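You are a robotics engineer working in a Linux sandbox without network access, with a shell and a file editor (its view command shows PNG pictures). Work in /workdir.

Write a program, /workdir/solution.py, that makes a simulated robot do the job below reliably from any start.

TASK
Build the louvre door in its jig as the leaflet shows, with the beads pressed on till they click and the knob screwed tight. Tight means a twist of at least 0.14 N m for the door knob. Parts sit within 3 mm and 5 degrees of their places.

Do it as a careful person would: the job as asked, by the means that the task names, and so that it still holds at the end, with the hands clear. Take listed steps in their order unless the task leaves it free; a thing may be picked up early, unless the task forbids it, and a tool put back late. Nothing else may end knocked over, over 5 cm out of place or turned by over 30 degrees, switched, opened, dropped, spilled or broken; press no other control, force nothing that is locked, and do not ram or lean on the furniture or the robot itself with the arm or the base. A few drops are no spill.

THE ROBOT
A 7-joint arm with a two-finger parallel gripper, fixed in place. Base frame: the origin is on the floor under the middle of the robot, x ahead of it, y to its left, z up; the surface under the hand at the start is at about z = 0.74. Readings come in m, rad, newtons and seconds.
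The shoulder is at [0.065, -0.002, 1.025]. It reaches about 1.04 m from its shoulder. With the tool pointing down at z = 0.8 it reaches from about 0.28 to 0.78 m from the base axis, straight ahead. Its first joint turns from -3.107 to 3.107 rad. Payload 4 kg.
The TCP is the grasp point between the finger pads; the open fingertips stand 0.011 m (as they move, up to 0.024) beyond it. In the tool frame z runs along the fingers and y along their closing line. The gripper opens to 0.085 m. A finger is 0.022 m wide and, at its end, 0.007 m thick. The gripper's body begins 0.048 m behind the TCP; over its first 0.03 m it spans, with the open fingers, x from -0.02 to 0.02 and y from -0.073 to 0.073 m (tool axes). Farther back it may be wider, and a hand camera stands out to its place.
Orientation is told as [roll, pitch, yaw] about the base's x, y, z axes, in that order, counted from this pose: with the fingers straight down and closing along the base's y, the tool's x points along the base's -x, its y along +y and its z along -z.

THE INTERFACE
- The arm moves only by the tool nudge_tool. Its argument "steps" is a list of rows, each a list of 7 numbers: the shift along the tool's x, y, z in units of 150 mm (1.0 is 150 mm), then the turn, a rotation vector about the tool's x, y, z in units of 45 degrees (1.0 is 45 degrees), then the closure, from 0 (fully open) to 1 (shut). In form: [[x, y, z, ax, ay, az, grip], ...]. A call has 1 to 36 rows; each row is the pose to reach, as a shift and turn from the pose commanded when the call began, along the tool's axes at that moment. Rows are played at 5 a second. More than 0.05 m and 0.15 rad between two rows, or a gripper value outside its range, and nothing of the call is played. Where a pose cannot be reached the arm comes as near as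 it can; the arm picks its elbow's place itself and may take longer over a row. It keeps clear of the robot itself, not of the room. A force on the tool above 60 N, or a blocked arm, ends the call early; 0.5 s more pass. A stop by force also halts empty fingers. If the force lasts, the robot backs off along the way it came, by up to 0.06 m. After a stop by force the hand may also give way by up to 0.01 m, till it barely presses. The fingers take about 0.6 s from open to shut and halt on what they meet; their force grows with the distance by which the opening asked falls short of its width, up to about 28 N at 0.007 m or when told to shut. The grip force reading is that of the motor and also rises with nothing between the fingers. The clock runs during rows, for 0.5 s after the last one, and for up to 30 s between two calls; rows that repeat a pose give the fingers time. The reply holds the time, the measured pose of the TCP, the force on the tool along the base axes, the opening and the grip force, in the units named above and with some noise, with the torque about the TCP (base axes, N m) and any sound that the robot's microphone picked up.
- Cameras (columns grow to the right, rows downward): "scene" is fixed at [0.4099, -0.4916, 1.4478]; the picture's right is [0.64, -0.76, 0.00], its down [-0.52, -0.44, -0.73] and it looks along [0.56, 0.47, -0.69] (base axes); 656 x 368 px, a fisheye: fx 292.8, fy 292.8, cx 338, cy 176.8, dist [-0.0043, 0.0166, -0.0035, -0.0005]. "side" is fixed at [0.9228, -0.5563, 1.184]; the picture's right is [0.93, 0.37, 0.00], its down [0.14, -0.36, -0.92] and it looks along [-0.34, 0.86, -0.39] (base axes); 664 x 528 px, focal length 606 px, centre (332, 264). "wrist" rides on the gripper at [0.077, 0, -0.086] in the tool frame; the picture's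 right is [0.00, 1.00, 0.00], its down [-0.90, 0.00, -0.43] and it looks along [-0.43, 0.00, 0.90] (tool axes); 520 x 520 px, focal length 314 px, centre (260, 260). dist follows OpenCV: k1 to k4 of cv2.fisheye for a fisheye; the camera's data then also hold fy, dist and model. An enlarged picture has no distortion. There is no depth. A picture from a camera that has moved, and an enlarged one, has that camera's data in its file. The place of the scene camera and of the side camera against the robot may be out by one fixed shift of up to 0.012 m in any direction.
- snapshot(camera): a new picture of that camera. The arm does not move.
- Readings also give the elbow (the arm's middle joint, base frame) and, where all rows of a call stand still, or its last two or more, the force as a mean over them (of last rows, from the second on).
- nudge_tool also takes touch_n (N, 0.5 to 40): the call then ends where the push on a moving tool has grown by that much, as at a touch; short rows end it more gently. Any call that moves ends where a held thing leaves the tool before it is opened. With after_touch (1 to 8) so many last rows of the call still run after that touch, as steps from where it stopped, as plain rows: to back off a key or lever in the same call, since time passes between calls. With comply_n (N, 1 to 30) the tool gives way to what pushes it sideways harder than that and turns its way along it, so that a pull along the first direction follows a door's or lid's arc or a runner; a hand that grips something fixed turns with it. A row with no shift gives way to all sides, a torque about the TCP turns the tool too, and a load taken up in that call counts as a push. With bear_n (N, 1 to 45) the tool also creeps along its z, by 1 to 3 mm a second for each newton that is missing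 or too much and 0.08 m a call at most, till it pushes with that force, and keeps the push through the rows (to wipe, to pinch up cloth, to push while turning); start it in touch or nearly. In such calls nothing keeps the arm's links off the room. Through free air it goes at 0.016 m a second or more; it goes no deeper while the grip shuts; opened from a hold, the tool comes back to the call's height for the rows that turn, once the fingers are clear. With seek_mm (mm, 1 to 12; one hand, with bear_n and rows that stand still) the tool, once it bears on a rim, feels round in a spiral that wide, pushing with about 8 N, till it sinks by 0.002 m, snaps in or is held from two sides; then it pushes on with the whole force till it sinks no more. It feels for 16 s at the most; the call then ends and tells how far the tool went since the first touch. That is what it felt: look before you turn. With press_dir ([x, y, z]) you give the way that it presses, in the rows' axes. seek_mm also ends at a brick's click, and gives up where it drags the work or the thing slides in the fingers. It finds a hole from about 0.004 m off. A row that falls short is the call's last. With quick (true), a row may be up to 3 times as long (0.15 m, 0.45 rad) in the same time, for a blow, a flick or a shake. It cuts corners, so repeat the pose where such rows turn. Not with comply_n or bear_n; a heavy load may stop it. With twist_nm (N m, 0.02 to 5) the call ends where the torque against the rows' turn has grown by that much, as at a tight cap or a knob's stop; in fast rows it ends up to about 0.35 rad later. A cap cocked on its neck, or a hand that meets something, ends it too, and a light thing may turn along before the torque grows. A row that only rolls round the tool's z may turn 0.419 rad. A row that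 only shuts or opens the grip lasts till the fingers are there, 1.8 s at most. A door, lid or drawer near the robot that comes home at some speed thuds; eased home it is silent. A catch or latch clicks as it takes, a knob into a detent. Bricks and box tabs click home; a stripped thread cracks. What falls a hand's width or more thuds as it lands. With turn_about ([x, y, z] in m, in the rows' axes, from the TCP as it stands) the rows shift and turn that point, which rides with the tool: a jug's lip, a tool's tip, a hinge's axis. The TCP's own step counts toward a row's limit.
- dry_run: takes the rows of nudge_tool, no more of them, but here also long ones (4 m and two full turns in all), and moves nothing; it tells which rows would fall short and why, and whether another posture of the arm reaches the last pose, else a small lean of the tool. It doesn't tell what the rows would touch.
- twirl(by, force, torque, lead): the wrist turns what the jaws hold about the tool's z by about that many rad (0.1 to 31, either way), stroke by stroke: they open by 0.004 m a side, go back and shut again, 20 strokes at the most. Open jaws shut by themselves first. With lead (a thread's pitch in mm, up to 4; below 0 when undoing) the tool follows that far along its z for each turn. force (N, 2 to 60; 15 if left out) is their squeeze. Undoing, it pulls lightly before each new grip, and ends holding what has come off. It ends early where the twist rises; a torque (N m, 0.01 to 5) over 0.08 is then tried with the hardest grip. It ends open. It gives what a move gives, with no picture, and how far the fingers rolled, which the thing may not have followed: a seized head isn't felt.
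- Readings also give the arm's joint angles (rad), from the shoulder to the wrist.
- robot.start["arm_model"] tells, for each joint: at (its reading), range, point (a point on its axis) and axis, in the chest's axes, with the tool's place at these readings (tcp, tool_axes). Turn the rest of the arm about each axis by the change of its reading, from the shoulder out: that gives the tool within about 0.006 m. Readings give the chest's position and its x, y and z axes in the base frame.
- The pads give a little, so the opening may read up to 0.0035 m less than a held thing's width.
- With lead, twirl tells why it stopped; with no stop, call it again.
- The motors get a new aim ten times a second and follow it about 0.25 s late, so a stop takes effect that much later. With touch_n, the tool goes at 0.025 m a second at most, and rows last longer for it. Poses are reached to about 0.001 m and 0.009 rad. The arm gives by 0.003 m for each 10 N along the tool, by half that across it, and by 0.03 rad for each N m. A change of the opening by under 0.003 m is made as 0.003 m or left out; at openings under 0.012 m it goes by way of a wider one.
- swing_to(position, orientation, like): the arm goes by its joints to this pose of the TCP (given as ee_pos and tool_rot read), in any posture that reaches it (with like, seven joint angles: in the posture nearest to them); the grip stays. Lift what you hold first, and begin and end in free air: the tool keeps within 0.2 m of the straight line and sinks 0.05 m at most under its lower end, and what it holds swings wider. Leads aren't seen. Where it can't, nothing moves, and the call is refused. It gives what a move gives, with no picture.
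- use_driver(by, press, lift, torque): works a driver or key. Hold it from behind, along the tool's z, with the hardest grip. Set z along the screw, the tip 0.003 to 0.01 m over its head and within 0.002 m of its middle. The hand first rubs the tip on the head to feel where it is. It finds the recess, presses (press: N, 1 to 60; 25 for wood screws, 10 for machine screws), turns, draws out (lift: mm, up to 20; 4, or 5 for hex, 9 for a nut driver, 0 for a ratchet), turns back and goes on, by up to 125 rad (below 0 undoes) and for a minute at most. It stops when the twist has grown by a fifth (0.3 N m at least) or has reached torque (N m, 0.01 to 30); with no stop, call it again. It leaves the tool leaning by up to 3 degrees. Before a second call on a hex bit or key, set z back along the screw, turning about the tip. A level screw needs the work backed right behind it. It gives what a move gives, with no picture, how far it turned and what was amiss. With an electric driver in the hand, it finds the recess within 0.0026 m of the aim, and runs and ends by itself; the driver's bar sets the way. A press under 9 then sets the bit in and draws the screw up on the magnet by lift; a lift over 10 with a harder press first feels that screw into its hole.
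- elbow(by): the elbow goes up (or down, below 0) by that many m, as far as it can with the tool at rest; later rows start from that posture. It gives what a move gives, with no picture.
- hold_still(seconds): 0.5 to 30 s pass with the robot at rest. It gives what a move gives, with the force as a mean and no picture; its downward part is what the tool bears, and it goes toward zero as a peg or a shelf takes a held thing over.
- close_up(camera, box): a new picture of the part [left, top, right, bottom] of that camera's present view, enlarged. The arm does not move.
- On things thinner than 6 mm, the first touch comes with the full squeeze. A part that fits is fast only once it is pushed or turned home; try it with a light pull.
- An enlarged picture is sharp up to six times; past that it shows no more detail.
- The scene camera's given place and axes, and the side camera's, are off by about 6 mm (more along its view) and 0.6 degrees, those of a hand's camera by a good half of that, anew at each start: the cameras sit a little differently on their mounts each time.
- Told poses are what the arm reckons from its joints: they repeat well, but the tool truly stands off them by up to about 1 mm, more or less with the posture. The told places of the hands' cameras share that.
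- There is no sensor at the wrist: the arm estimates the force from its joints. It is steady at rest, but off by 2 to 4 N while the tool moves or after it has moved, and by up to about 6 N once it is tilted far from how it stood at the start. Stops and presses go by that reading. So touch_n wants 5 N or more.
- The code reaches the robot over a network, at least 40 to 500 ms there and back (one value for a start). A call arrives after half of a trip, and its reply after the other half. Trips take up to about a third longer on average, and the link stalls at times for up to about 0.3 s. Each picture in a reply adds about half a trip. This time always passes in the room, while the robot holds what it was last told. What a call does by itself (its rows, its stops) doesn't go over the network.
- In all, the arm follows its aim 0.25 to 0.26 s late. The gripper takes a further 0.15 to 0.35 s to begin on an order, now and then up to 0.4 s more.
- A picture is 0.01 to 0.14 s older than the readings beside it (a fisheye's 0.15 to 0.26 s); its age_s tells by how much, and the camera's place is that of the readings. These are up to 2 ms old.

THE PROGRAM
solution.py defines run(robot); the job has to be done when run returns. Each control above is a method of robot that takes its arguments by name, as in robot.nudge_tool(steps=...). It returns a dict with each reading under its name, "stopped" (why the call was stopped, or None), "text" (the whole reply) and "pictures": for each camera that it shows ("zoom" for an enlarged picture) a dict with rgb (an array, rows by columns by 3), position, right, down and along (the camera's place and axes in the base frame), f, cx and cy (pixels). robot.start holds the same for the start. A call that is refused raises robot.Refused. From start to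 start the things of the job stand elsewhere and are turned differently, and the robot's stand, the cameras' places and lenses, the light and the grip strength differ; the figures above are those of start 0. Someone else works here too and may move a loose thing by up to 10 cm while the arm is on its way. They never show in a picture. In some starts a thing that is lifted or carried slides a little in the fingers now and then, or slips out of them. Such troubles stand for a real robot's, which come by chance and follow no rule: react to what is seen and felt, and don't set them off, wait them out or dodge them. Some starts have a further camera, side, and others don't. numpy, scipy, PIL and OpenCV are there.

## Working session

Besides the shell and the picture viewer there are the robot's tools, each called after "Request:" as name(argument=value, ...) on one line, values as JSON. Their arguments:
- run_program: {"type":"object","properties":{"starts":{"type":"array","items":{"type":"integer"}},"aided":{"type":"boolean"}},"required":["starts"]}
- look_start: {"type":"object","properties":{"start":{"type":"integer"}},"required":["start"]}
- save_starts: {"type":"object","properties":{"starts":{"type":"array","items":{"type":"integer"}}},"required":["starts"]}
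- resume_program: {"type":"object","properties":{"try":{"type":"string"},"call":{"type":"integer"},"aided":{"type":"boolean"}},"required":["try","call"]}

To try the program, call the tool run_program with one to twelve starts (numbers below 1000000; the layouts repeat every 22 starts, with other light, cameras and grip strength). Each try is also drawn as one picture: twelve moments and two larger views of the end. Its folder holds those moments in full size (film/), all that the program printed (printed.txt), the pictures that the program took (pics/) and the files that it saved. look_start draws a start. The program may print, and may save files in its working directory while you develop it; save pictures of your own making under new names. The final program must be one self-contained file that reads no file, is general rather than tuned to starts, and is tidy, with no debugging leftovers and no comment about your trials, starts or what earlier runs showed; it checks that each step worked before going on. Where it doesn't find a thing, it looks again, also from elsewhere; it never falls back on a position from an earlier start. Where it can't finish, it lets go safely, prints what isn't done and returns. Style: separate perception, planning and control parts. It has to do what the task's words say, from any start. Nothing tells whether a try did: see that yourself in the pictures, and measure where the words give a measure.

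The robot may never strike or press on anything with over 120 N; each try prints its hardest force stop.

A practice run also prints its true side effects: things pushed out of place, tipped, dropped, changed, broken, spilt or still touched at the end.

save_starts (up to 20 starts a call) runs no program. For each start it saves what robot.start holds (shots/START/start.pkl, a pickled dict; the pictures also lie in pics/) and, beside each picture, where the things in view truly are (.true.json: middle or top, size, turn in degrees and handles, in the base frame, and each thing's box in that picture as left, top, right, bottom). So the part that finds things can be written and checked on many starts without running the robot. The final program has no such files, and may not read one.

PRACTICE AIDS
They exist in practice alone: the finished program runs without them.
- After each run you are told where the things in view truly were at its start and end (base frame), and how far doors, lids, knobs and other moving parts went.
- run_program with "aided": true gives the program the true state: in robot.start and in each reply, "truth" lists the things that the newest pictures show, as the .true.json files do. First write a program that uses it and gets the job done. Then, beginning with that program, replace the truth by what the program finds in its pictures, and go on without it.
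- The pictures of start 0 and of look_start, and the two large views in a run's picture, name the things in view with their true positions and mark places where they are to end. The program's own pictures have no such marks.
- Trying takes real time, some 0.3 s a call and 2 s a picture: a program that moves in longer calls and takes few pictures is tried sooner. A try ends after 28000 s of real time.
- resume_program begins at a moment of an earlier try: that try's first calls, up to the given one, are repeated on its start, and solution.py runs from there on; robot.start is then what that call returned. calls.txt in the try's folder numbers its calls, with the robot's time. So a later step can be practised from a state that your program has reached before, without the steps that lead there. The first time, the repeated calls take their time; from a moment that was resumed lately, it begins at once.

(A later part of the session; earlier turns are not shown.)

View /workdir/tmp/a.png

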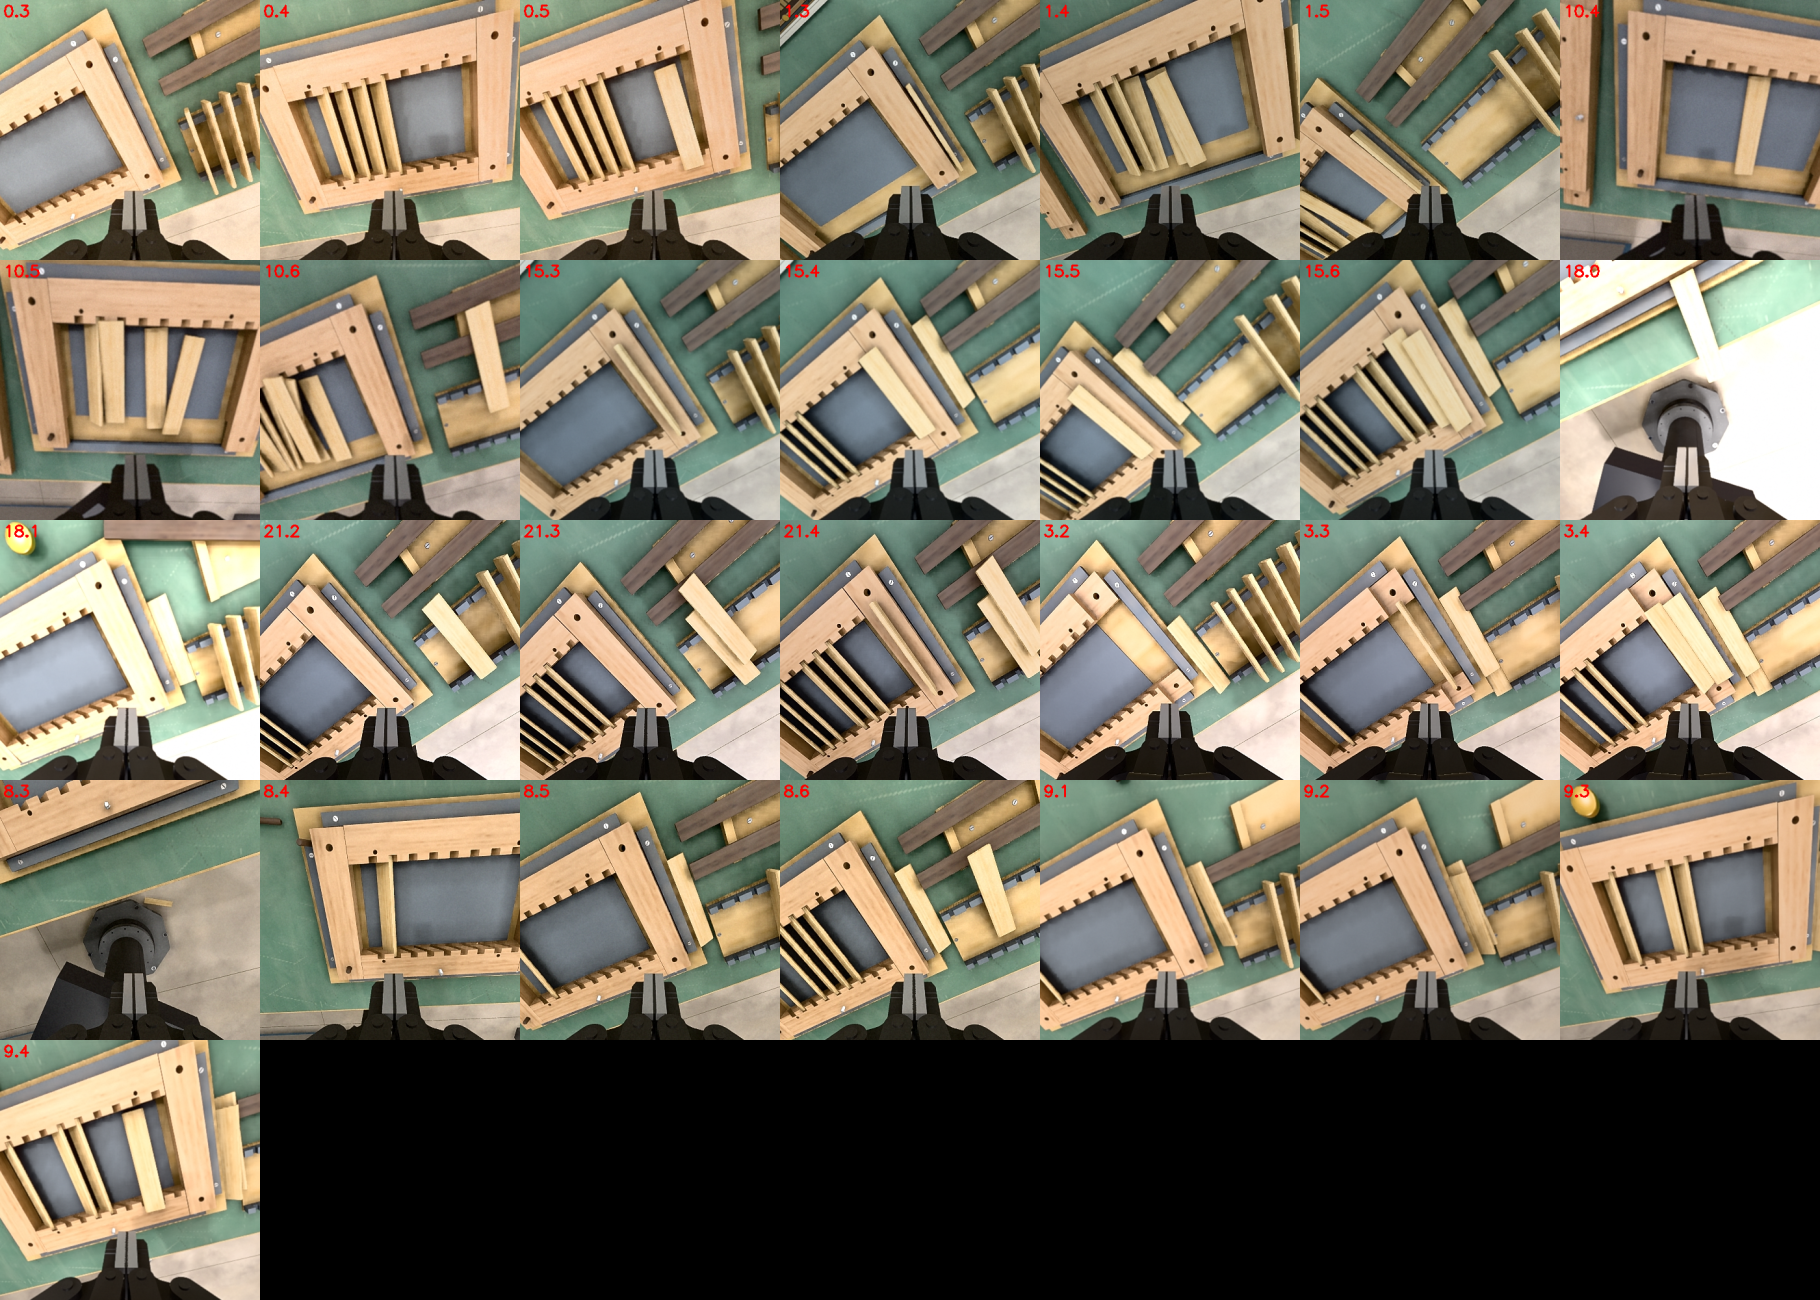

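```bash
cd /workdir; wc -l dev/src/*.py; cat dev/src/00_head.py dev/src/10_kit.py dev/src/20_perception.py
```

```text
  146 dev/src/00_head.py
   84 dev/src/10_kit.py
  231 dev/src/20_perception.py
  180 dev/src/22_fit.py
   62 dev/src/24_scene.py
  124 dev/src/30_planning.py
  134 dev/src/32_grips.py
  142 dev/src/40_control.py
  142 dev/src/50_lookout.py
  144 dev/src/52_handler.py
  237 dev/src/54_builder.py
 1626 total
"""Builds the louvre door in its jig: stiles, rails, pegs, slats, beads and knob.

Lengths are in millimetres, angles in degrees, forces in newtons and poses are 4 x 4 matrices.
Each part has its x along its length and its z up, and is gripped across its y.
The jig's x runs to the robot's right, its y away from the robot, and z = 0 is the top of its board.

Sections: geometry, the kit, perception, planning, control, the job.
"""
import functools
import itertools
import re

import cv2
import numpy as np
from scipy.ndimage import gaussian_filter1d
from scipy.optimize import least_squares
from scipy.spatial import ConvexHull, cKDTree
from scipy.spatial.transform import Rotation


class Setback(Exception):
    """A step has not worked out."""


class Dropped(Setback):
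    """The part has left the hand, at about this position."""

    def __init__(self, name, position):
        super().__init__(f'the {name} has slipped out of the fingers')
        self.position = position


# ======================================================================================
# Geometry
# ======================================================================================

def frame(position=(0, 0, 0), axes=np.eye(3)):
    pose = np.eye(4)
    pose[:3, :3], pose[:3, 3] = axes, position
    return pose


def shift(x=0.0, y=0.0, z=0.0):
    return frame((x, y, z))


def turn(x=0.0, y=0.0, z=0.0):
    """The rotation with this rotation vector."""
    return frame(axes=Rotation.from_rotvec([x, y, z], degrees=True).as_matrix())


def offset(six):
    return shift(*six[:3]) @ turn(*six[3:])


def difference(start, end):
    """The six numbers for which start @ offset(six) is end."""
    step = inv(start) @ end
    return np.r_[step[:3, 3], Rotation.from_matrix(step[:3, :3]).as_rotvec(degrees=True)]


def inv(pose):
    return frame(-pose[:3, :3].T @ pose[:3, 3], pose[:3, :3].T)


def apply(pose, points):
    return np.asarray(points, float) @ pose[:3, :3].T + pose[:3, 3]


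def norm(vectors):
    return np.linalg.norm(vectors, axis=-1)


def heading(vector):
    return np.degrees(np.arctan2(vector[1], vector[0]))


def wrap(angle, period=360):
    return (angle + period / 2) % period - period / 2


def sin(angle):
    return np.sin(np.radians(angle))


def ramp(values, zero, one):
    return np.clip((values - zero) / (one - zero), 0, 1)


def grid(*axes):
    return np.array(list(itertools.product(*axes)), float)


def span(low, high, step):
    return np.linspace(low, high, int(np.ceil(abs(high - low) / step)) + 1)


def box(x, y, z):
    """Corners of a box; each argument is a (low, high) pair or a half size."""
    return grid(*[(-side, side) if np.isscalar(side) else side for side in (x, y, z)])


def lathe(*profile, centre=(0, 0)):
    """Corners of a round body about z with this profile of (radius, z) pairs."""
    angles = np.radians(np.arange(0, 360, 12))
    return np.array([(centre[0] + r * np.cos(a), centre[1] + r * np.sin(a), z) for r, z in profile for a in angles])


class Shape:
    """A rigid body made of convex solids, with the round spots and notch edges on its top."""

    def __init__(self, name, solids, spots=(), notches=(), extras=()):
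        self.name = name
        self.solids = list(solids)      # these give the outline in a picture
        self.spots = list(spots)        # (centre, radius, +1 if bright or -1 if dark)
        self.notches = list(notches)    # (start, end, direction of the darker side)
        self.pieces = (*solids, *extras)
        self.planes = [np.unique(ConvexHull(piece).equations.round(5), axis=0) for piece in self.pieces]
        corners = np.vstack(self.pieces)
        self.low, self.high = corners.min(0), corners.max(0)
        self.width = self.high[1] - self.low[1]

    def distance(self, points):
        """A lower bound of each point's distance from the body; negative inside."""
        return np.min([(points @ p[:, :3].T + p[:, 3]).max(1) for p in self.planes], axis=0)

    def skin(self, step=15):
        """Points on the boxes round the body's solids."""
        points = []
        for solid in self.pieces:
            inside = grid(*[span(a, b, step) for a, b in zip(solid.min(0), solid.max(0))])
            points.append(inside[((inside == solid.min(0)) | (inside == solid.max(0))).any(1)])
        return np.vstack(points)


class Thing:
    """A shape at a pose in the base frame."""

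    def __init__(self, shape, pose):
        self.shape, self.pose = shape, pose
        self.astray = False             # it is no longer known how it lies
        self.tries = 0                  # how often it has been chosen

    @property
    def position(self):
        return self.pose[:3, 3]
# ======================================================================================
# The kit and the hand
# ======================================================================================

TABLE_Z = 740.0
BOARD = 12.0                            # thickness of the jig's board
STILE_Y, RAIL_X = 88.0, 147.0           # middles of the stiles and rails in the jig
SLOT_X = 10.2 + 26.0 * np.arange(-4, 5)  # middles of the slots' mouths along a stile
PIN_X, PIN_Y = 90.0, 9.5                # a bead's pins on a stile, y towards the slots
STUD_Y = -13.0
BEAD_ROLL = 36.0                        # how a bead leans that lies on its pins and on one edge
SLOT_DEPTH = 33.6                       # from a slot's mouth to its bottom, at 45 degrees


def stile_shape(name, side):
    """A stile with its slots towards `side` (+1 or -1 along y); z = 0 is its underside."""
    spots = [((x, 0, 15), 4.25, -1) for x in (-RAIL_X, RAIL_X)]
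    spots += [((x, side * PIN_Y, 30), 2.75, -1) for x in (-PIN_X, PIN_X)]
    notches = []
    for x in SLOT_X:
        notches.append(((x - 5.45, side * 15, 30), (x - 5.45, side * 21, 30), (1, 0, 0)))
        notches.append(((x - 4.5, side * 14, 30), (x + 2, side * 14, 30), (0, side, 0)))
    stud = [lathe((3, 30), (3, 42), centre=(0, STUD_Y))] if side > 0 else []
    return Shape(name, [box(168, 22, (0, 15)), box(126, 22, (0, 30))], spots, notches, stud)


KNOB_STILE = stile_shape('knob stile', 1)
PLAIN_STILE = stile_shape('plain stile', -1)
STILES = (KNOB_STILE, PLAIN_STILE)
RAIL = Shape('rail', [box(110, 21, (15, 30)), box(66, 21, (0, 30))],
             spots=[((x, 0, 30), 4.25, -1) for x in (-STILE_Y, STILE_Y)])
PEG = Shape('peg', [lathe((3, 0), (4, 1.5), (4, 40.5), (3, 42))])
SLAT = Shape('slat', [np.vstack([box(73.5, 3, (1.5, 28.5)), box(73.5, 1.5, (0, 30))])])
BEAD = Shape('bead', [box(125, 12, (0, 8))], extras=[lathe((2.5, -7), (2.5, 0), centre=(x, 0)) for x in (-PIN_X, PIN_X)])
KNOB = Shape('knob', [lathe((9, 0), (9, 2), (7.8, 9)), lathe((8, 10.5), (16, 15.5), (16, 25.5), (14.8, 27), (8, 30.8), (1, 32))])

JIG = Shape('jig', [box(195, 136.5, (-BOARD, 0))], extras=[box(116, 65.6, (0, 3))],
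            spots=[((sx * x, sy * y, 10.1), 3.0, 1)
                   for x, y in ((138.4, 120.4), (178.4, 80.4)) for sx in (-1, 1) for sy in (-1, 1)])
FENCES = Shape('fences', [box(157, (110.4, 129), (0, 10)), box(157, (-129, -110.4), (0, 10)),
                          box((168.4, 187), 99, (0, 10)), box((-187, -168.4), 99, (0, 10))])
RACK = Shape('slat rack', [box(62, 122, (0, 24))])
BLOCK = Shape('peg block', [box(32, 32, (0, 18))])
REST = Shape('bead rest', [box(65, 41, (0, 5)), box((55, 65), 41, (0, 12)), box((-65, -55), 41, (0, 12))])
LEAFLET = Shape('leaflet', [np.vstack([box(212, (0, 190), (0, 4)), box(212, (142, 152), (270, 278))])])
PEG_HOLES = grid((-18, 18), (-18, 18))
RACK_Y = 26.0 * np.arange(-4, 5)
CONTENTS = {RACK: (SLAT, [shift(0, y, 15) for y in RACK_Y]), BLOCK: (PEG, [shift(x, y, 6) for x, y in PEG_HOLES])}

CAMERA_MOUNT = shift(76.7, 0, -86) @ turn(y=-25.5) @ turn(z=90)
FULL_GAP = 85.0


def slot_side(stile):
    return 1 if stile is KNOB_STILE else -1


def fingertip(gap):
    """How far the fingertips stand beyond the TCP at this opening."""
    return 24.2 - 57 * (1 - np.sqrt(1 - ((gap / 2 - 5.5) / 57) ** 2))


def finger_solids(gap):
    """Pads, their backing, the links and the palm, in the tool frame."""
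    half, tip = gap / 2, fingertip(gap)
    finger = [box(12, (half, half + 8.5), (tip - 38, tip + 1)),
              box(10, (half + 2, half + 15), (tip - 38, tip - 4)),
              np.vstack([box(18, (half + 1.5, half + 15), (tip - 50, tip - 38)), box(18, (8, 21), (-82, -74))]),
              np.vstack([box(10, (half + 8, half + 35), (tip - 56, tip - 40)), box(10, (50, 75), (-90, -73))])]
    return finger + [solid * (1, -1, 1) for solid in finger] + [box(20, 28, (-80, -50.5))]


def hand_points(gap):
    """Points on the outside of the hand, its camera and the wrist, in the tool frame."""
    half, tip = gap / 2, fingertip(gap)
    pad = grid((-11, -5.5, 0, 5.5, 11), (half, half + 7.5), (tip, tip - 6, tip - 12, tip - 24))
    backing = grid((-9, 0, 9), [half + 14], (tip - 5, tip - 12, tip - 24))
    links = grid((-19, 0, 19), (half + 8, half + 16), [tip - 37])
    elbows = np.vstack([grid((-9, 9), [half + 34], (tip - 41, tip - 52)), grid((-9, 9), [74], (-74, -90))])
    finger = np.vstack([pad, backing, links, elbows])
    boxes = [box(20, 20, (-75, -48)), box((-66, -38), 19, (-110, -64)), box((62, 104), 22, (-110, -72)),
             box((45, 95), 46, (-170, -125))]
    wrist = lathe(*[(47, z) for z in (-90, -130, -170, -220, -270, -320)])[::3]
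    return np.vstack([finger, finger * (1, -1, 1), *boxes, wrist])
# ======================================================================================
# Perception
# ======================================================================================

class Optics:
    """What has been learnt about the hand camera: its place on the tool, the error of that, and its colours."""

    def __init__(self):
        self.mount = CAMERA_MOUNT
        self.mount_error = np.eye(4)
        self.table_colour = None


class View:
    """One picture of the hand camera."""

    def __init__(self, picture, gap, optics):
        self.rgb = np.ascontiguousarray(picture['rgb'][..., :3])
        self.focal, self.centre = picture['f'], np.array([picture['cx'], picture['cy']]) - 0.5
        axes = Rotation.from_matrix(np.column_stack([picture[k] for k in ('right', 'down', 'along')])).as_matrix()
        self.told = frame(1000 * np.asarray(picture['position']), axes)
        self.optics = optics
        self.hidden = np.zeros(self.rgb.shape[:2], np.uint8)
        for solid in finger_solids(gap):
            self.paint(self.hidden, self.pixels(apply(inv(optics.mount @ optics.mount_error), solid)))
        self.hidden[[0, 1, -2, -1]] = self.hidden[:, [0, 1, -2, -1]] = 1

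    @property
    def pose(self):
        return self.told @ self.optics.mount_error

    @property
    def hand(self):
        """The pose of the tool when the picture was taken."""
        return self.told @ inv(self.optics.mount)

    def materials(self):
        return materials(self)

    def pixels(self, local):
        return self.focal * local[..., :2] / np.maximum(local[..., 2:], 5) + self.centre

    def project(self, points):
        return self.pixels(apply(inv(self.pose), points))

    def scale(self, points):
        """Pixels per millimetre at these points."""
        return self.focal / np.maximum(apply(inv(self.pose), points)[..., 2], 5)

    def sample(self, pixels, image=None, border=0):
        flat = np.asarray(pixels, np.float32).reshape(-1, pixels.shape[-2], 2)
        image = self.rgb.astype(np.float32) if image is None else image
        values = cv2.remap(image, flat, None, cv2.INTER_LINEAR, borderValue=(border,) * 4)
        return values.reshape(pixels.shape[:-1] + image.shape[2:])

    def covered(self, screens=()):
        """The mask of the pixels that the hand or these things take up."""
        mask = self.hidden.copy()
        for thing in screens:
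            for solid in thing.shape.solids:
                corners = apply(thing.pose, solid)
                self.paint(mask, self.project(corners), 1 + 0.8 * self.scale(corners.mean(0)))
        return mask

    @staticmethod
    def paint(mask, pixels, margin=0):
        hull = cv2.convexHull(np.clip(pixels, -30000, 30000).round().astype(np.int32))
        cv2.fillConvexPoly(mask, hull, 1)
        if margin:
            cv2.polylines(mask, [hull], True, 1, int(min(2 * margin + 1, 200)))


# ---- materials and the plan view -----------------------------------------------------

MATERIALS = ('table', 'wood', 'walnut', 'steel', 'brass', 'paper', 'pine')


def log_colour(view):
    red, green, blue = cv2.split(np.log(cv2.GaussianBlur(view.rgb.astype(np.float32), (0, 0), 0.7) + 6))
    return np.dstack([red - green, blue - green, green])


def is_green(colours):
    return (colours[..., 0] < -0.07) & (colours[..., 1] < 0) & (colours[..., 2] > 4)


def table_colour(views):
    """The median colour of the green table top, or None where too little of it shows."""
    colours = np.vstack([log_colour(view)[view.hidden == 0][::7] for view in views])
    green = colours[is_green(colours)]
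    return np.median(green, axis=0) if len(green) > 1500 else None


def materials(view):
    """For each pixel, how much it looks like each of MATERIALS (0 to 1)."""
    reference, own = view.optics.table_colour.copy(), table_colour([view])
    if own is not None:
        reference[2] = own[2]
    warm, blue, light = cv2.split((log_colour(view) - reference).astype(np.float32))
    yellow = warm - blue + 0.2 * ramp(view.rgb[..., 0].astype(np.float32), 245, 253) * ramp(blue, 0.02, -0.03)
    bright, burnt_out = ramp(light, -0.2, 0.02), ramp(view.rgb[..., :2].min(2).astype(np.float32), 243, 252)
    return np.dstack([ramp(warm, 0.17, 0.09) * ramp(abs(blue), 0.15, 0.09) * ramp(light, -1.2, -0.9),
                      np.maximum(ramp(yellow, 0.28, 0.38) * bright, burnt_out),
                      ramp(warm, 0.17, 0.27) * ramp(light, 0.05, -0.08) * ramp(blue, -0.2, -0.1),
                      ramp(blue, 0.1, 0.16) * ramp(warm, 0.32, 0.25),
                      ramp(blue, -0.25, -0.38) * ramp(light, -0.3, 0),
                      ramp(yellow, 0.36, 0.3) * ramp(warm, 0.1, 0.17) * bright,
                      np.maximum(ramp(yellow, 0.28, 0.38) * np.maximum(bright, ramp(blue, -0.15, -0.25)), burnt_out)
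                      ]).astype(np.float32)


class PlanView:
    """The materials that some pictures show in a level plane, seen as from straight above."""

    CELL = 2.0

    def __init__(self, views, height, low, high, screens=()):
        self.height, self.origin = height, np.asarray(low[:2], float)
        x, y = np.meshgrid(*[np.arange(a, b, self.CELL) for a, b in zip(low[:2], high[:2])])
        points = np.dstack([x, y, np.full_like(x, height)])
        total, weights = np.zeros(x.shape + (len(MATERIALS),), np.float32), np.zeros(x.shape, np.float32)
        for view in views:
            pixels, eye = view.project(points), view.pose[:3, 3]
            steepness = (eye[2] - height) / norm(points - eye)
            weight = (view.sample(pixels, view.covered(screens), 1) == 0) * (steepness > 0.5) * steepness ** 12
            total += weight[..., None] * np.dstack([view.sample(pixels, view.materials[..., :4].copy()),
                                                    view.sample(pixels, view.materials[..., 4:].copy())])
            weights += weight
        self.layers = {name: total[..., k] / np.maximum(weights, 1e-9) for k, name in enumerate(MATERIALS)}
        self.layers['seen'] = (weights > 0).astype(np.float32)

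    def cells(self, points):
        return (np.asarray(points)[..., :2] - self.origin) / self.CELL

    def places(self, mask, stride=2):
        return np.argwhere(mask[::stride, ::stride])[:, ::-1] * stride * self.CELL + self.origin

    def erase(self, thing, margin=2):
        """Takes a thing that is already known out of the plan."""
        mask = np.zeros(self.layers['seen'].shape, np.uint8)
        View.paint(mask, self.cells(apply(thing.pose, box(*zip(thing.shape.low, thing.shape.high)))), margin / self.CELL)
        for name in ('wood', 'brass', 'paper', 'pine') + (() if thing.shape is REST else ('walnut',)):
            self.layers[name][mask > 0] = 0

    def scores(self, pattern, places, yaws):
        """How well the pattern matches at each yaw (rows) and place (columns)."""
        result = np.zeros((len(yaws), len(places)), np.float32)
        cells = self.cells(places).astype(np.float32)
        for row, yaw in zip(result, yaws):
            axes = turn(z=yaw)[:2, :2] / self.CELL
            for layer, weight, points in pattern.zones:
                where = cells[:, None] + (points @ axes.T).astype(np.float32)
                row += weight * cv2.remap(self.layers[layer], where, None, cv2.INTER_LINEAR).mean(1)
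        return result

    def refine(self, pattern, place, yaw, step):
        """The best (score, level pose at the table's height) near this place and yaw."""
        places, yaws = place + grid(span(-5, 5, 1), span(-5, 5, 1)), yaw + np.linspace(-step, step, 9)
        scores = self.scores(pattern, places, yaws)
        row, column = np.unravel_index(scores.argmax(), scores.shape)
        return scores.max(), shift(*places[column], TABLE_Z) @ turn(z=yaws[row])

    def find(self, pattern, count, within):
        """The best matches of a pattern as (score, pose)."""
        layer, _, points = pattern.zones[0]
        places = self.places(within & (cv2.blur(self.layers[layer], (pattern.blur, pattern.blur)) > 0.15))[:30000]
        step = min(pattern.period, np.degrees(5 / norm(points).max()))
        yaws = np.arange(0, pattern.period, step)
        if not len(places):
            return []
        scores, found = self.scores(pattern, places, yaws), []
        while len(found) < count and scores.max() > 0.7 * pattern.least:
            left, matches = scores.max(0), []
            for _ in range(12):
                best = left.argmax()
                matches.append(self.refine(pattern, places[best], yaws[scores[:, best].argmax()], step))
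                left[norm(places - places[best]) < 10] = 0
            score, pose = max(matches, key=lambda match: match[0])
            if score < pattern.least:
                break
            found.append((score, pose))
            local = apply(inv(pose), np.c_[places, np.full(len(places), TABLE_Z)])[:, :2]
            scores[:, (abs(local) < abs(points).max(0) + 10).all(1)] = 0
        return found


class Pattern:
    """How a thing looks from above: zones of (layer, weight, points), the first of them its body."""

    def __init__(self, height, period, least, blur, *zones):
        self.height, self.period, self.least, self.blur, self.zones = height, period, least, blur, zones


def bar_pattern(layer, height, length, width, least):
    """A bar of this half length and half width with something else around it."""
    along, across = span(6 - length, length - 6, 12), span(4 - width, width - 4, 12)
    return Pattern(height, 180, least, 5, (layer, 0.6, grid(along, across)),
                   (layer, 0.4, grid((4 - length, length - 4), across)),
                   (layer, -0.5, grid(along, (-width - 6, width + 6))),
                   (layer, -0.5, grid((-length - 7, length + 7), across)))


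def ring(radius, count=12, centres=((0, 0),)):
    angles = np.arange(count) * 2 * np.pi / count
    return np.vstack([centre + radius * np.c_[np.cos(angles), np.sin(angles)] for centre in np.asarray(centres)])


JIG_PATTERN = Pattern(15, 180, 0.5, 15, ('steel', 0.5, grid(span(-110, 110, 28), span(-58, 58, 29))),
                      ('steel', 0.5, np.vstack([grid(span(-120, 120, 30), (-120, 120)), grid((-178, 178), span(-60, 60, 20))])),
                      ('steel', -1, np.vstack([grid(span(-120, 120, 30), (-73, 73)), grid((-126, 126), span(-60, 60, 20))])))
STILE_PATTERN = bar_pattern('wood', 26, 168, 20, 0.55)
RAIL_PATTERN = bar_pattern('wood', 30, 110, 21, 0.55)
BEAD_PATTERN = bar_pattern('walnut', 17, 125, 12, 0.5)
RACK_PATTERN = Pattern(41, 180, 0.55, 15, ('wood', 0.3, grid(span(-40, 40, 20), RACK_Y)),
                       ('wood', 0.8, grid((-69, 69), RACK_Y)), ('wood', -0.8, grid((-69, 69), RACK_Y[1:] - 13)),
                       ('wood', -0.4, grid((-79, 79), RACK_Y)))
BLOCK_PATTERN = Pattern(18, 90, 0.6, 9, ('wood', 0.6, np.vstack([ring(8, 4), ring(18, 4), ring(28, 4), box(28, 28, 0)[::2, :2]])),
                        ('wood', 0.4, np.vstack([grid((-29, 29), (-6, 6)), grid((-6, 6), (-29, 29))])),
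                        ('wood', -1, np.vstack([grid((-36, 36), span(-28, 28, 14)), grid(span(-28, 28, 14), (-36, 36))])))
REST_PATTERN = Pattern(10, 180, 0.35, 15, ('pine', 0.5, grid(span(-60, 60, 15), span(-36, 36, 8))),
                       ('pine', 0.6, grid((-63, 63), span(-36, 36, 8))), ('pine', -0.6, grid((-71, 71), span(-36, 36, 8))),
                       ('table', -0.8, grid(span(-60, 60, 20), span(-37, 37, 18))),
                       ('table', 0.4, grid(span(-60, 60, 20), (-47, 47))))
KNOB_PATTERN = Pattern(24, 30, 0.36, 3, ('wood', 0.5, np.vstack([ring(5), ring(12)])), ('brass', 0.6, ring(11)),
                       ('wood', -0.7, ring(22, 24)), ('paper', -1, ring(30, 24)))
LEAFLET_PATTERN = Pattern(0, 360, 0.55, 3, ('paper', 0.8, grid(span(-200, 200, 16), [5])),
                          ('paper', -0.8, grid(span(-200, 200, 16), [-5])),
                          ('paper', 0.2, grid((-204, 204), (4, 8))), ('paper', -0.2, grid((-222, 222), (0, 4))))
PATTERNS = {KNOB_STILE: STILE_PATTERN, PLAIN_STILE: STILE_PATTERN, RAIL: RAIL_PATTERN, BEAD: BEAD_PATTERN,
            KNOB: KNOB_PATTERN, RACK: RACK_PATTERN, BLOCK: BLOCK_PATTERN, REST: REST_PATTERN}
```

```bash
cd /workdir; cat dev/src/22_fit.py dev/src/24_scene.py
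```

```text
# ---- fitting a shape to the edges in pictures ----------------------------------------

OUTLINE, NOTCH, SPOT = range(3)


def along_edges(view, pose, starts, ends, pitch=6):
    """Points along these edges of a shape: (points, their edge's index, share of a full sample)."""
    length = norm(view.project(apply(pose, ends)) - view.project(apply(pose, starts)))
    counts = np.clip(np.round(length / pitch), 1, 300).astype(int)
    edge = np.repeat(np.arange(len(starts)), counts)
    part = np.concatenate([(np.arange(n) + 0.5) / n for n in counts])
    return starts[edge] + part[:, None] * (ends - starts)[edge], edge, np.minimum(length / pitch, 1)[edge]


def normals_in_picture(view, pose, starts, ends, beside):
    """Unit normals of these edges in the picture, pointing away from the points `beside` them."""
    a, b, c = (view.project(apply(pose, points)) for points in (starts, ends, beside))
    normals = (b - a)[:, ::-1] * (1, -1) / np.maximum(norm(b - a), 1e-9)[:, None]
    return normals * np.where(((c - a) * normals).sum(1) > 0, -1, 1)[:, None]


class Edges:
    """Samples of the edges that a shape at some pose should show in one picture."""

    def __init__(self, view, shape, pose, covered, above=-np.inf):
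        self.view = view
        groups = self.outline(shape, pose) + self.marks(shape, pose)
        points, normals, weights, kinds = (np.concatenate(column) for column in zip(*groups))
        pixels = view.project(apply(pose, points))
        clear = view.sample(pixels[:, None] + normals[:, None] * [[-2], [0], [2]], covered, 1).max(1) == 0
        clear &= points[:, 2] > above
        self.points, self.normals, self.weights, self.kinds = points[clear], normals[clear], weights[clear], kinds[clear]
        self.pixels = pixels[clear]
        self.scale = view.scale(apply(pose, self.points))
        self.covered = covered

    def outline(self, shape, pose):
        hulls, groups = [], []
        for solid in shape.solids:
            pixels = self.view.project(apply(pose, solid))
            starts = solid[cv2.convexHull(pixels.astype(np.float32), returnPoints=False).ravel()]
            ends = np.roll(starts, -1, axis=0)
            normals = normals_in_picture(self.view, pose, starts, ends, np.tile(solid.mean(0), (len(starts), 1)))
            hulls.append((starts, ends, normals, (normals * self.view.project(apply(pose, starts))).sum(1)))
        for own in hulls:
            points, edge, weights = along_edges(self.view, pose, own[0], own[1])
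            outside = self.view.project(apply(pose, points)) + 0.5 * own[2][edge]
            keep = np.ones(len(points), bool)
            for other in hulls:
                keep &= (outside @ other[2].T > other[3]).any(1)
            groups.append((points[keep], own[2][edge][keep], weights[keep], np.full(keep.sum(), OUTLINE)))
        return groups

    def marks(self, shape, pose):
        """Notches and the rims of spots; their normals point to the brighter side."""
        if apply(inv(pose), self.view.pose[:3, 3])[2] < shape.high[2] + 20:
            return []
        lines = [(NOTCH, a, b, np.add(a, dark)) for a, b, dark in shape.notches]
        for centre, radius, sign in shape.spots:
            rim = centre + np.c_[ring(radius / np.cos(np.pi / 24), 24), np.zeros(24)]
            lines += [(SPOT, a, b, a + sign * (a - centre)) for a, b in zip(rim, np.roll(rim, -1, axis=0))]
        if not lines:
            return []
        kinds, starts, ends, darker = (np.array(column) for column in zip(*lines))
        points, edge, weights = along_edges(self.view, pose, starts, ends, pitch=3)
        return [(points, normals_in_picture(self.view, pose, starts, ends, darker)[edge], weights, kinds[edge])]

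    def responses(self, reach):
        """Offsets along the normals (pixels), and how much each looks like the edge expected."""
        half = np.ceil(reach * np.median(self.scale) + 1.5)
        steps = np.arange(-half - 4, half + 4.1, 0.5)
        across = self.pixels[:, None] + self.normals[:, None] * steps[:, None]
        tangents = self.normals[:, None, ::-1] * (1, -1)
        colours = np.mean([self.view.sample(across + k * tangents) for k in (-1.2, 0, 1.2)], axis=0)
        slope = 2 * gaussian_filter1d(colours, 2, axis=1, order=1)
        inside = np.roll(gaussian_filter1d(colours, 2, axis=1), 5, axis=1) + 6
        warm = np.log(inside[..., 0] / inside[..., 2]) - self.view.optics.table_colour[:2] @ (1, -1)
        response = np.where((self.kinds == OUTLINE)[:, None], norm(slope) * (0.2 + 0.8 * ramp(warm, 0.1, 0.25)),
                            np.maximum(slope.sum(2), 0) / np.sqrt(3))
        response /= 20 + gaussian_filter1d(colours.mean(2), 4, axis=1) / 8
        response *= self.view.sample(across, self.covered, 1) == 0
        return steps[8:-8], response[:, 8:-8]

    def measure(self, reach):
        """Finds for each sample the edge within `reach` millimetres of it."""
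        self.targets = self.strength = np.zeros(len(self.points))
        if not len(self.points):
            return self
        steps, response = self.responses(reach)
        peaks = (response >= np.roll(response, 1, 1)) & (response > np.roll(response, -1, 1))
        peaks[:, [0, -1]] = False
        merit = peaks * np.sqrt(response) * np.exp(-0.7 * (steps / steps[-1]) ** 2)
        rows, best = np.arange(len(merit)), np.clip(merit.argmax(1), 1, len(steps) - 2)
        before, peak, after = (response[rows, best + k] for k in (-1, 0, 1))
        found = steps[best] + 0.25 * np.clip((after - before) / np.maximum(2 * peak - before - after, 1e-6), -1, 1)
        self.targets = (self.pixels * self.normals).sum(1) + found
        self.strength = ramp(peak, 0.07, 0.3) * (merit.max(1) > 0)
        return self

    def misses(self, pose):
        """Distances (mm) of the samples from the edges found, were the shape at this pose."""
        return ((self.view.project(apply(pose, self.points)) * self.normals).sum(1) - self.targets) / self.scale

    def residuals(self, pose, tolerance):
        """The misses, weighted so that a least-squares fit heeds far-off edges little."""
        spread = np.hypot(tolerance, 0.35 / self.scale)
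        misses = self.misses(pose) / spread
        weight = self.weights * self.strength * np.where(self.kinds == SPOT, 2, 1)
        return np.sign(misses) * np.sqrt(weight * np.log1p(misses ** 2))

    def agreement(self, pose):
        """For each sample, whether a clear edge lies where the pose has it."""
        return ramp(self.strength, 0.1, 0.4) * (abs(self.misses(pose)) < np.hypot(0.45, 0.9 / self.scale))


class Fit:
    """The pose at which a shape matches some pictures best, starting from a guess.

    `freedom` tells how far each of the pose's six numbers may be off, in the shape's own axes about `pivot`.
    `screens` are things that hide it, and only what is `above` a height of the shape is taken to show.
    """

    def __init__(self, views, shape, guess, freedom, reach=4.0, screens=(), pivot=(0, 0, 0), above=-np.inf):
        self.shape, self.pose = shape, guess
        freedom, amounts = np.asarray(freedom, float), np.zeros(6)
        covers = [view.covered(screens) for view in views]
        about, back = guess @ shift(*pivot), inv(shift(*pivot))

        def posed(values):
            return about @ offset(values * freedom) @ back

        for step in (reach, reach, reach / 2, min(reach / 2, 1.2), 0.7, 0.5):
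            self.edges = [Edges(v, shape, self.pose, c, above).measure(step) for v, c in zip(views, covers)]
            amounts = least_squares(
                lambda values: np.concatenate([values] + [e.residuals(posed(values), step / 4) for e in self.edges]),
                amounts, method='lm', max_nfev=60, diff_step=None).x
            self.pose = posed(amounts)
        self.weights = np.concatenate([e.weights for e in self.edges])
        self.kinds = np.concatenate([e.kinds for e in self.edges])
        self.agreed = np.concatenate([e.agreement(self.pose) for e in self.edges])

    def support(self, *kinds):
        """The share of the edges in view (of these kinds) that the pictures bear out."""
        weights = self.weights * (np.isin(self.kinds, kinds) if kinds else 1)
        return float(weights @ self.agreed / (weights.sum() + 3))


def best_fit(views, guesses, freedom, **options):
    """The best of the fits that start from these things."""
    fits = [Fit(views, guess.shape, guess.pose, freedom, **options) for guess in guesses]
    return max(fits, key=lambda fit: fit.support() + fit.support(NOTCH, SPOT))


def calibrate(views, guess):
    """Finds the camera's error of mounting from pictures of the empty jig; returns the jig's pose and the fit's error."""
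    optics = views[0].optics
    poses = [Fit([view], JIG, guess, (8, 8, 3, 1, 1, 2), reach=8).pose for view in views]
    freedom, values = np.array([4, 4, 4, 0.5, 0.5, 0.5, 10, 10, 1, 0.05, 0.05, 3]), np.zeros(12)
    for reach in (1.5, 0.8):
        edges = [Edges(view, JIG, pose, view.hidden).measure(reach) for view, pose in zip(views, poses)]

        def residuals(values, tolerance):
            optics.mount_error = offset((values * freedom)[:6])
            pose = guess @ offset((values * freedom)[6:])
            return np.concatenate([3 * values] + [e.residuals(pose, tolerance) * np.where(e.kinds == SPOT, 1, 0.4)
                                                  for e in edges])

        for tolerance in (5, 0.5):
            values = least_squares(residuals, values, args=(tolerance,), method='lm').x
        residuals(values, 1)
        poses = [guess @ offset((values * freedom)[6:])] * len(views)
    misses = np.concatenate([e.misses(poses[0])[e.strength > 0.3] for e in edges])
    return poses[0], np.median(abs(misses)) if len(misses) > 100 else np.inf


def reconcile(accounts):
    """The two shifts, in the base frame and in the tool frame, that lead from the first pose of each pair to the second."""
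    terms = np.vstack([np.c_[np.eye(3), read[:3, :3]] for read, _ in accounts] + [np.diag([0.2, 0.2, 1, 0.1, 0.1, 0.05])])
    gaps = np.concatenate([told[:3, 3] - read[:3, 3] for read, told in accounts] + [np.zeros(6)])
    return np.linalg.lstsq(terms, gaps, rcond=None)[0].reshape(2, 3)
# ---- finding the things on the table -------------------------------------------------

def table_outline(views):
    """The corners of the table top."""
    plan = PlanView(views, TABLE_Z, (-500, -1300), (1400, 1300))
    green = cv2.morphologyEx((plan.layers['table'] > 0.7).astype(np.uint8), cv2.MORPH_OPEN, np.ones((5, 5)))
    count, labels, stats, _ = cv2.connectedComponentsWithStats(cv2.dilate(green, np.ones((9, 9))))
    if count < 2:
        raise Setback('the table is not in view')
    top = plan.places((labels == 1 + stats[1:, cv2.CC_STAT_AREA].argmax()) & (green > 0))
    return cv2.boxPoints(cv2.minAreaRect(top.astype(np.float32))).astype(float)


def search(views, pattern, count, table, known=(), near=None, radius=300):
    """Level poses at which these pictures show the pattern on the table, leaving out what is known."""
    low, high = table.min(0) - 40, table.max(0) + 40
    if near is not None:
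        low, high = near[:2] - radius, near[:2] + radius
    plan = PlanView(views, TABLE_Z + pattern.height, low, high, [t for t in known if t.shape is LEAFLET])
    within = np.zeros(plan.layers['seen'].shape, np.uint8)
    View.paint(within, plan.cells(table + 0.06 * (table.mean(0) - table)))
    for thing in known:
        if thing.shape is not LEAFLET:
            plan.erase(thing)
    return [pose for _, pose in plan.find(pattern, count, within > 0)]


def has_gone(view, thing):
    """Whether the picture shows bare table where this part was lying."""
    pattern = PATTERNS[thing.shape]
    points = apply(thing.pose, np.pad(pattern.zones[0][2], ((0, 0), (0, 1))))
    points[:, 2] = TABLE_Z + pattern.height
    pixels = view.project(points)[None]
    return np.mean(view.sample(pixels, view.materials[..., 0].copy()) * (view.sample(pixels, view.hidden, 1) == 0)) > 0.12


def shows_table(view):
    """Whether the green table top shows in the middle third of the picture."""
    return is_green(np.array_split(log_colour(view), 3, axis=1)[1]).mean() > 0.06


def clutter(views, table, known):
    """Places on the table that are neither bare nor taken up by a known thing."""
    plans = [PlanView([view], TABLE_Z, table.min(0), table.max(0)) for view in views]
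    taken = np.max([plan.layers['table'] for plan in plans], axis=0) < 0.5
    places = plans[0].places(cv2.erode(taken.astype(np.uint8), np.ones((5, 5))), 4)
    for thing in known:
        local = apply(inv(thing.pose), np.c_[places, np.full(len(places), TABLE_Z)])
        places = places[((local < thing.shape.low - 12) | (local > thing.shape.high + 12))[:, :2].any(1)]
    return places


def ways_to_lie(shape, pose):
    """What a part may be that a pattern has found at this level pose."""
    if shape in STILES:
        return [Thing(stile, pose @ shift(x) @ turn(z=yaw)) for stile in STILES for yaw in (0, 180) for x in (-4, 4)]
    if shape is BEAD:
        return [Thing(shape, pose @ shift(0, 4 * sin(roll), z - 12) @ turn(x=roll))
                for z, roll in ((12, 0), (7, 0), (7, BEAD_ROLL), (7, -BEAD_ROLL))]
    if shape in (KNOB, BLOCK):
        return [Thing(shape, pose @ shift(x, y)) for x, y in ((0, 0), *ring(4, 4))]
    return [Thing(shape, pose)]
```

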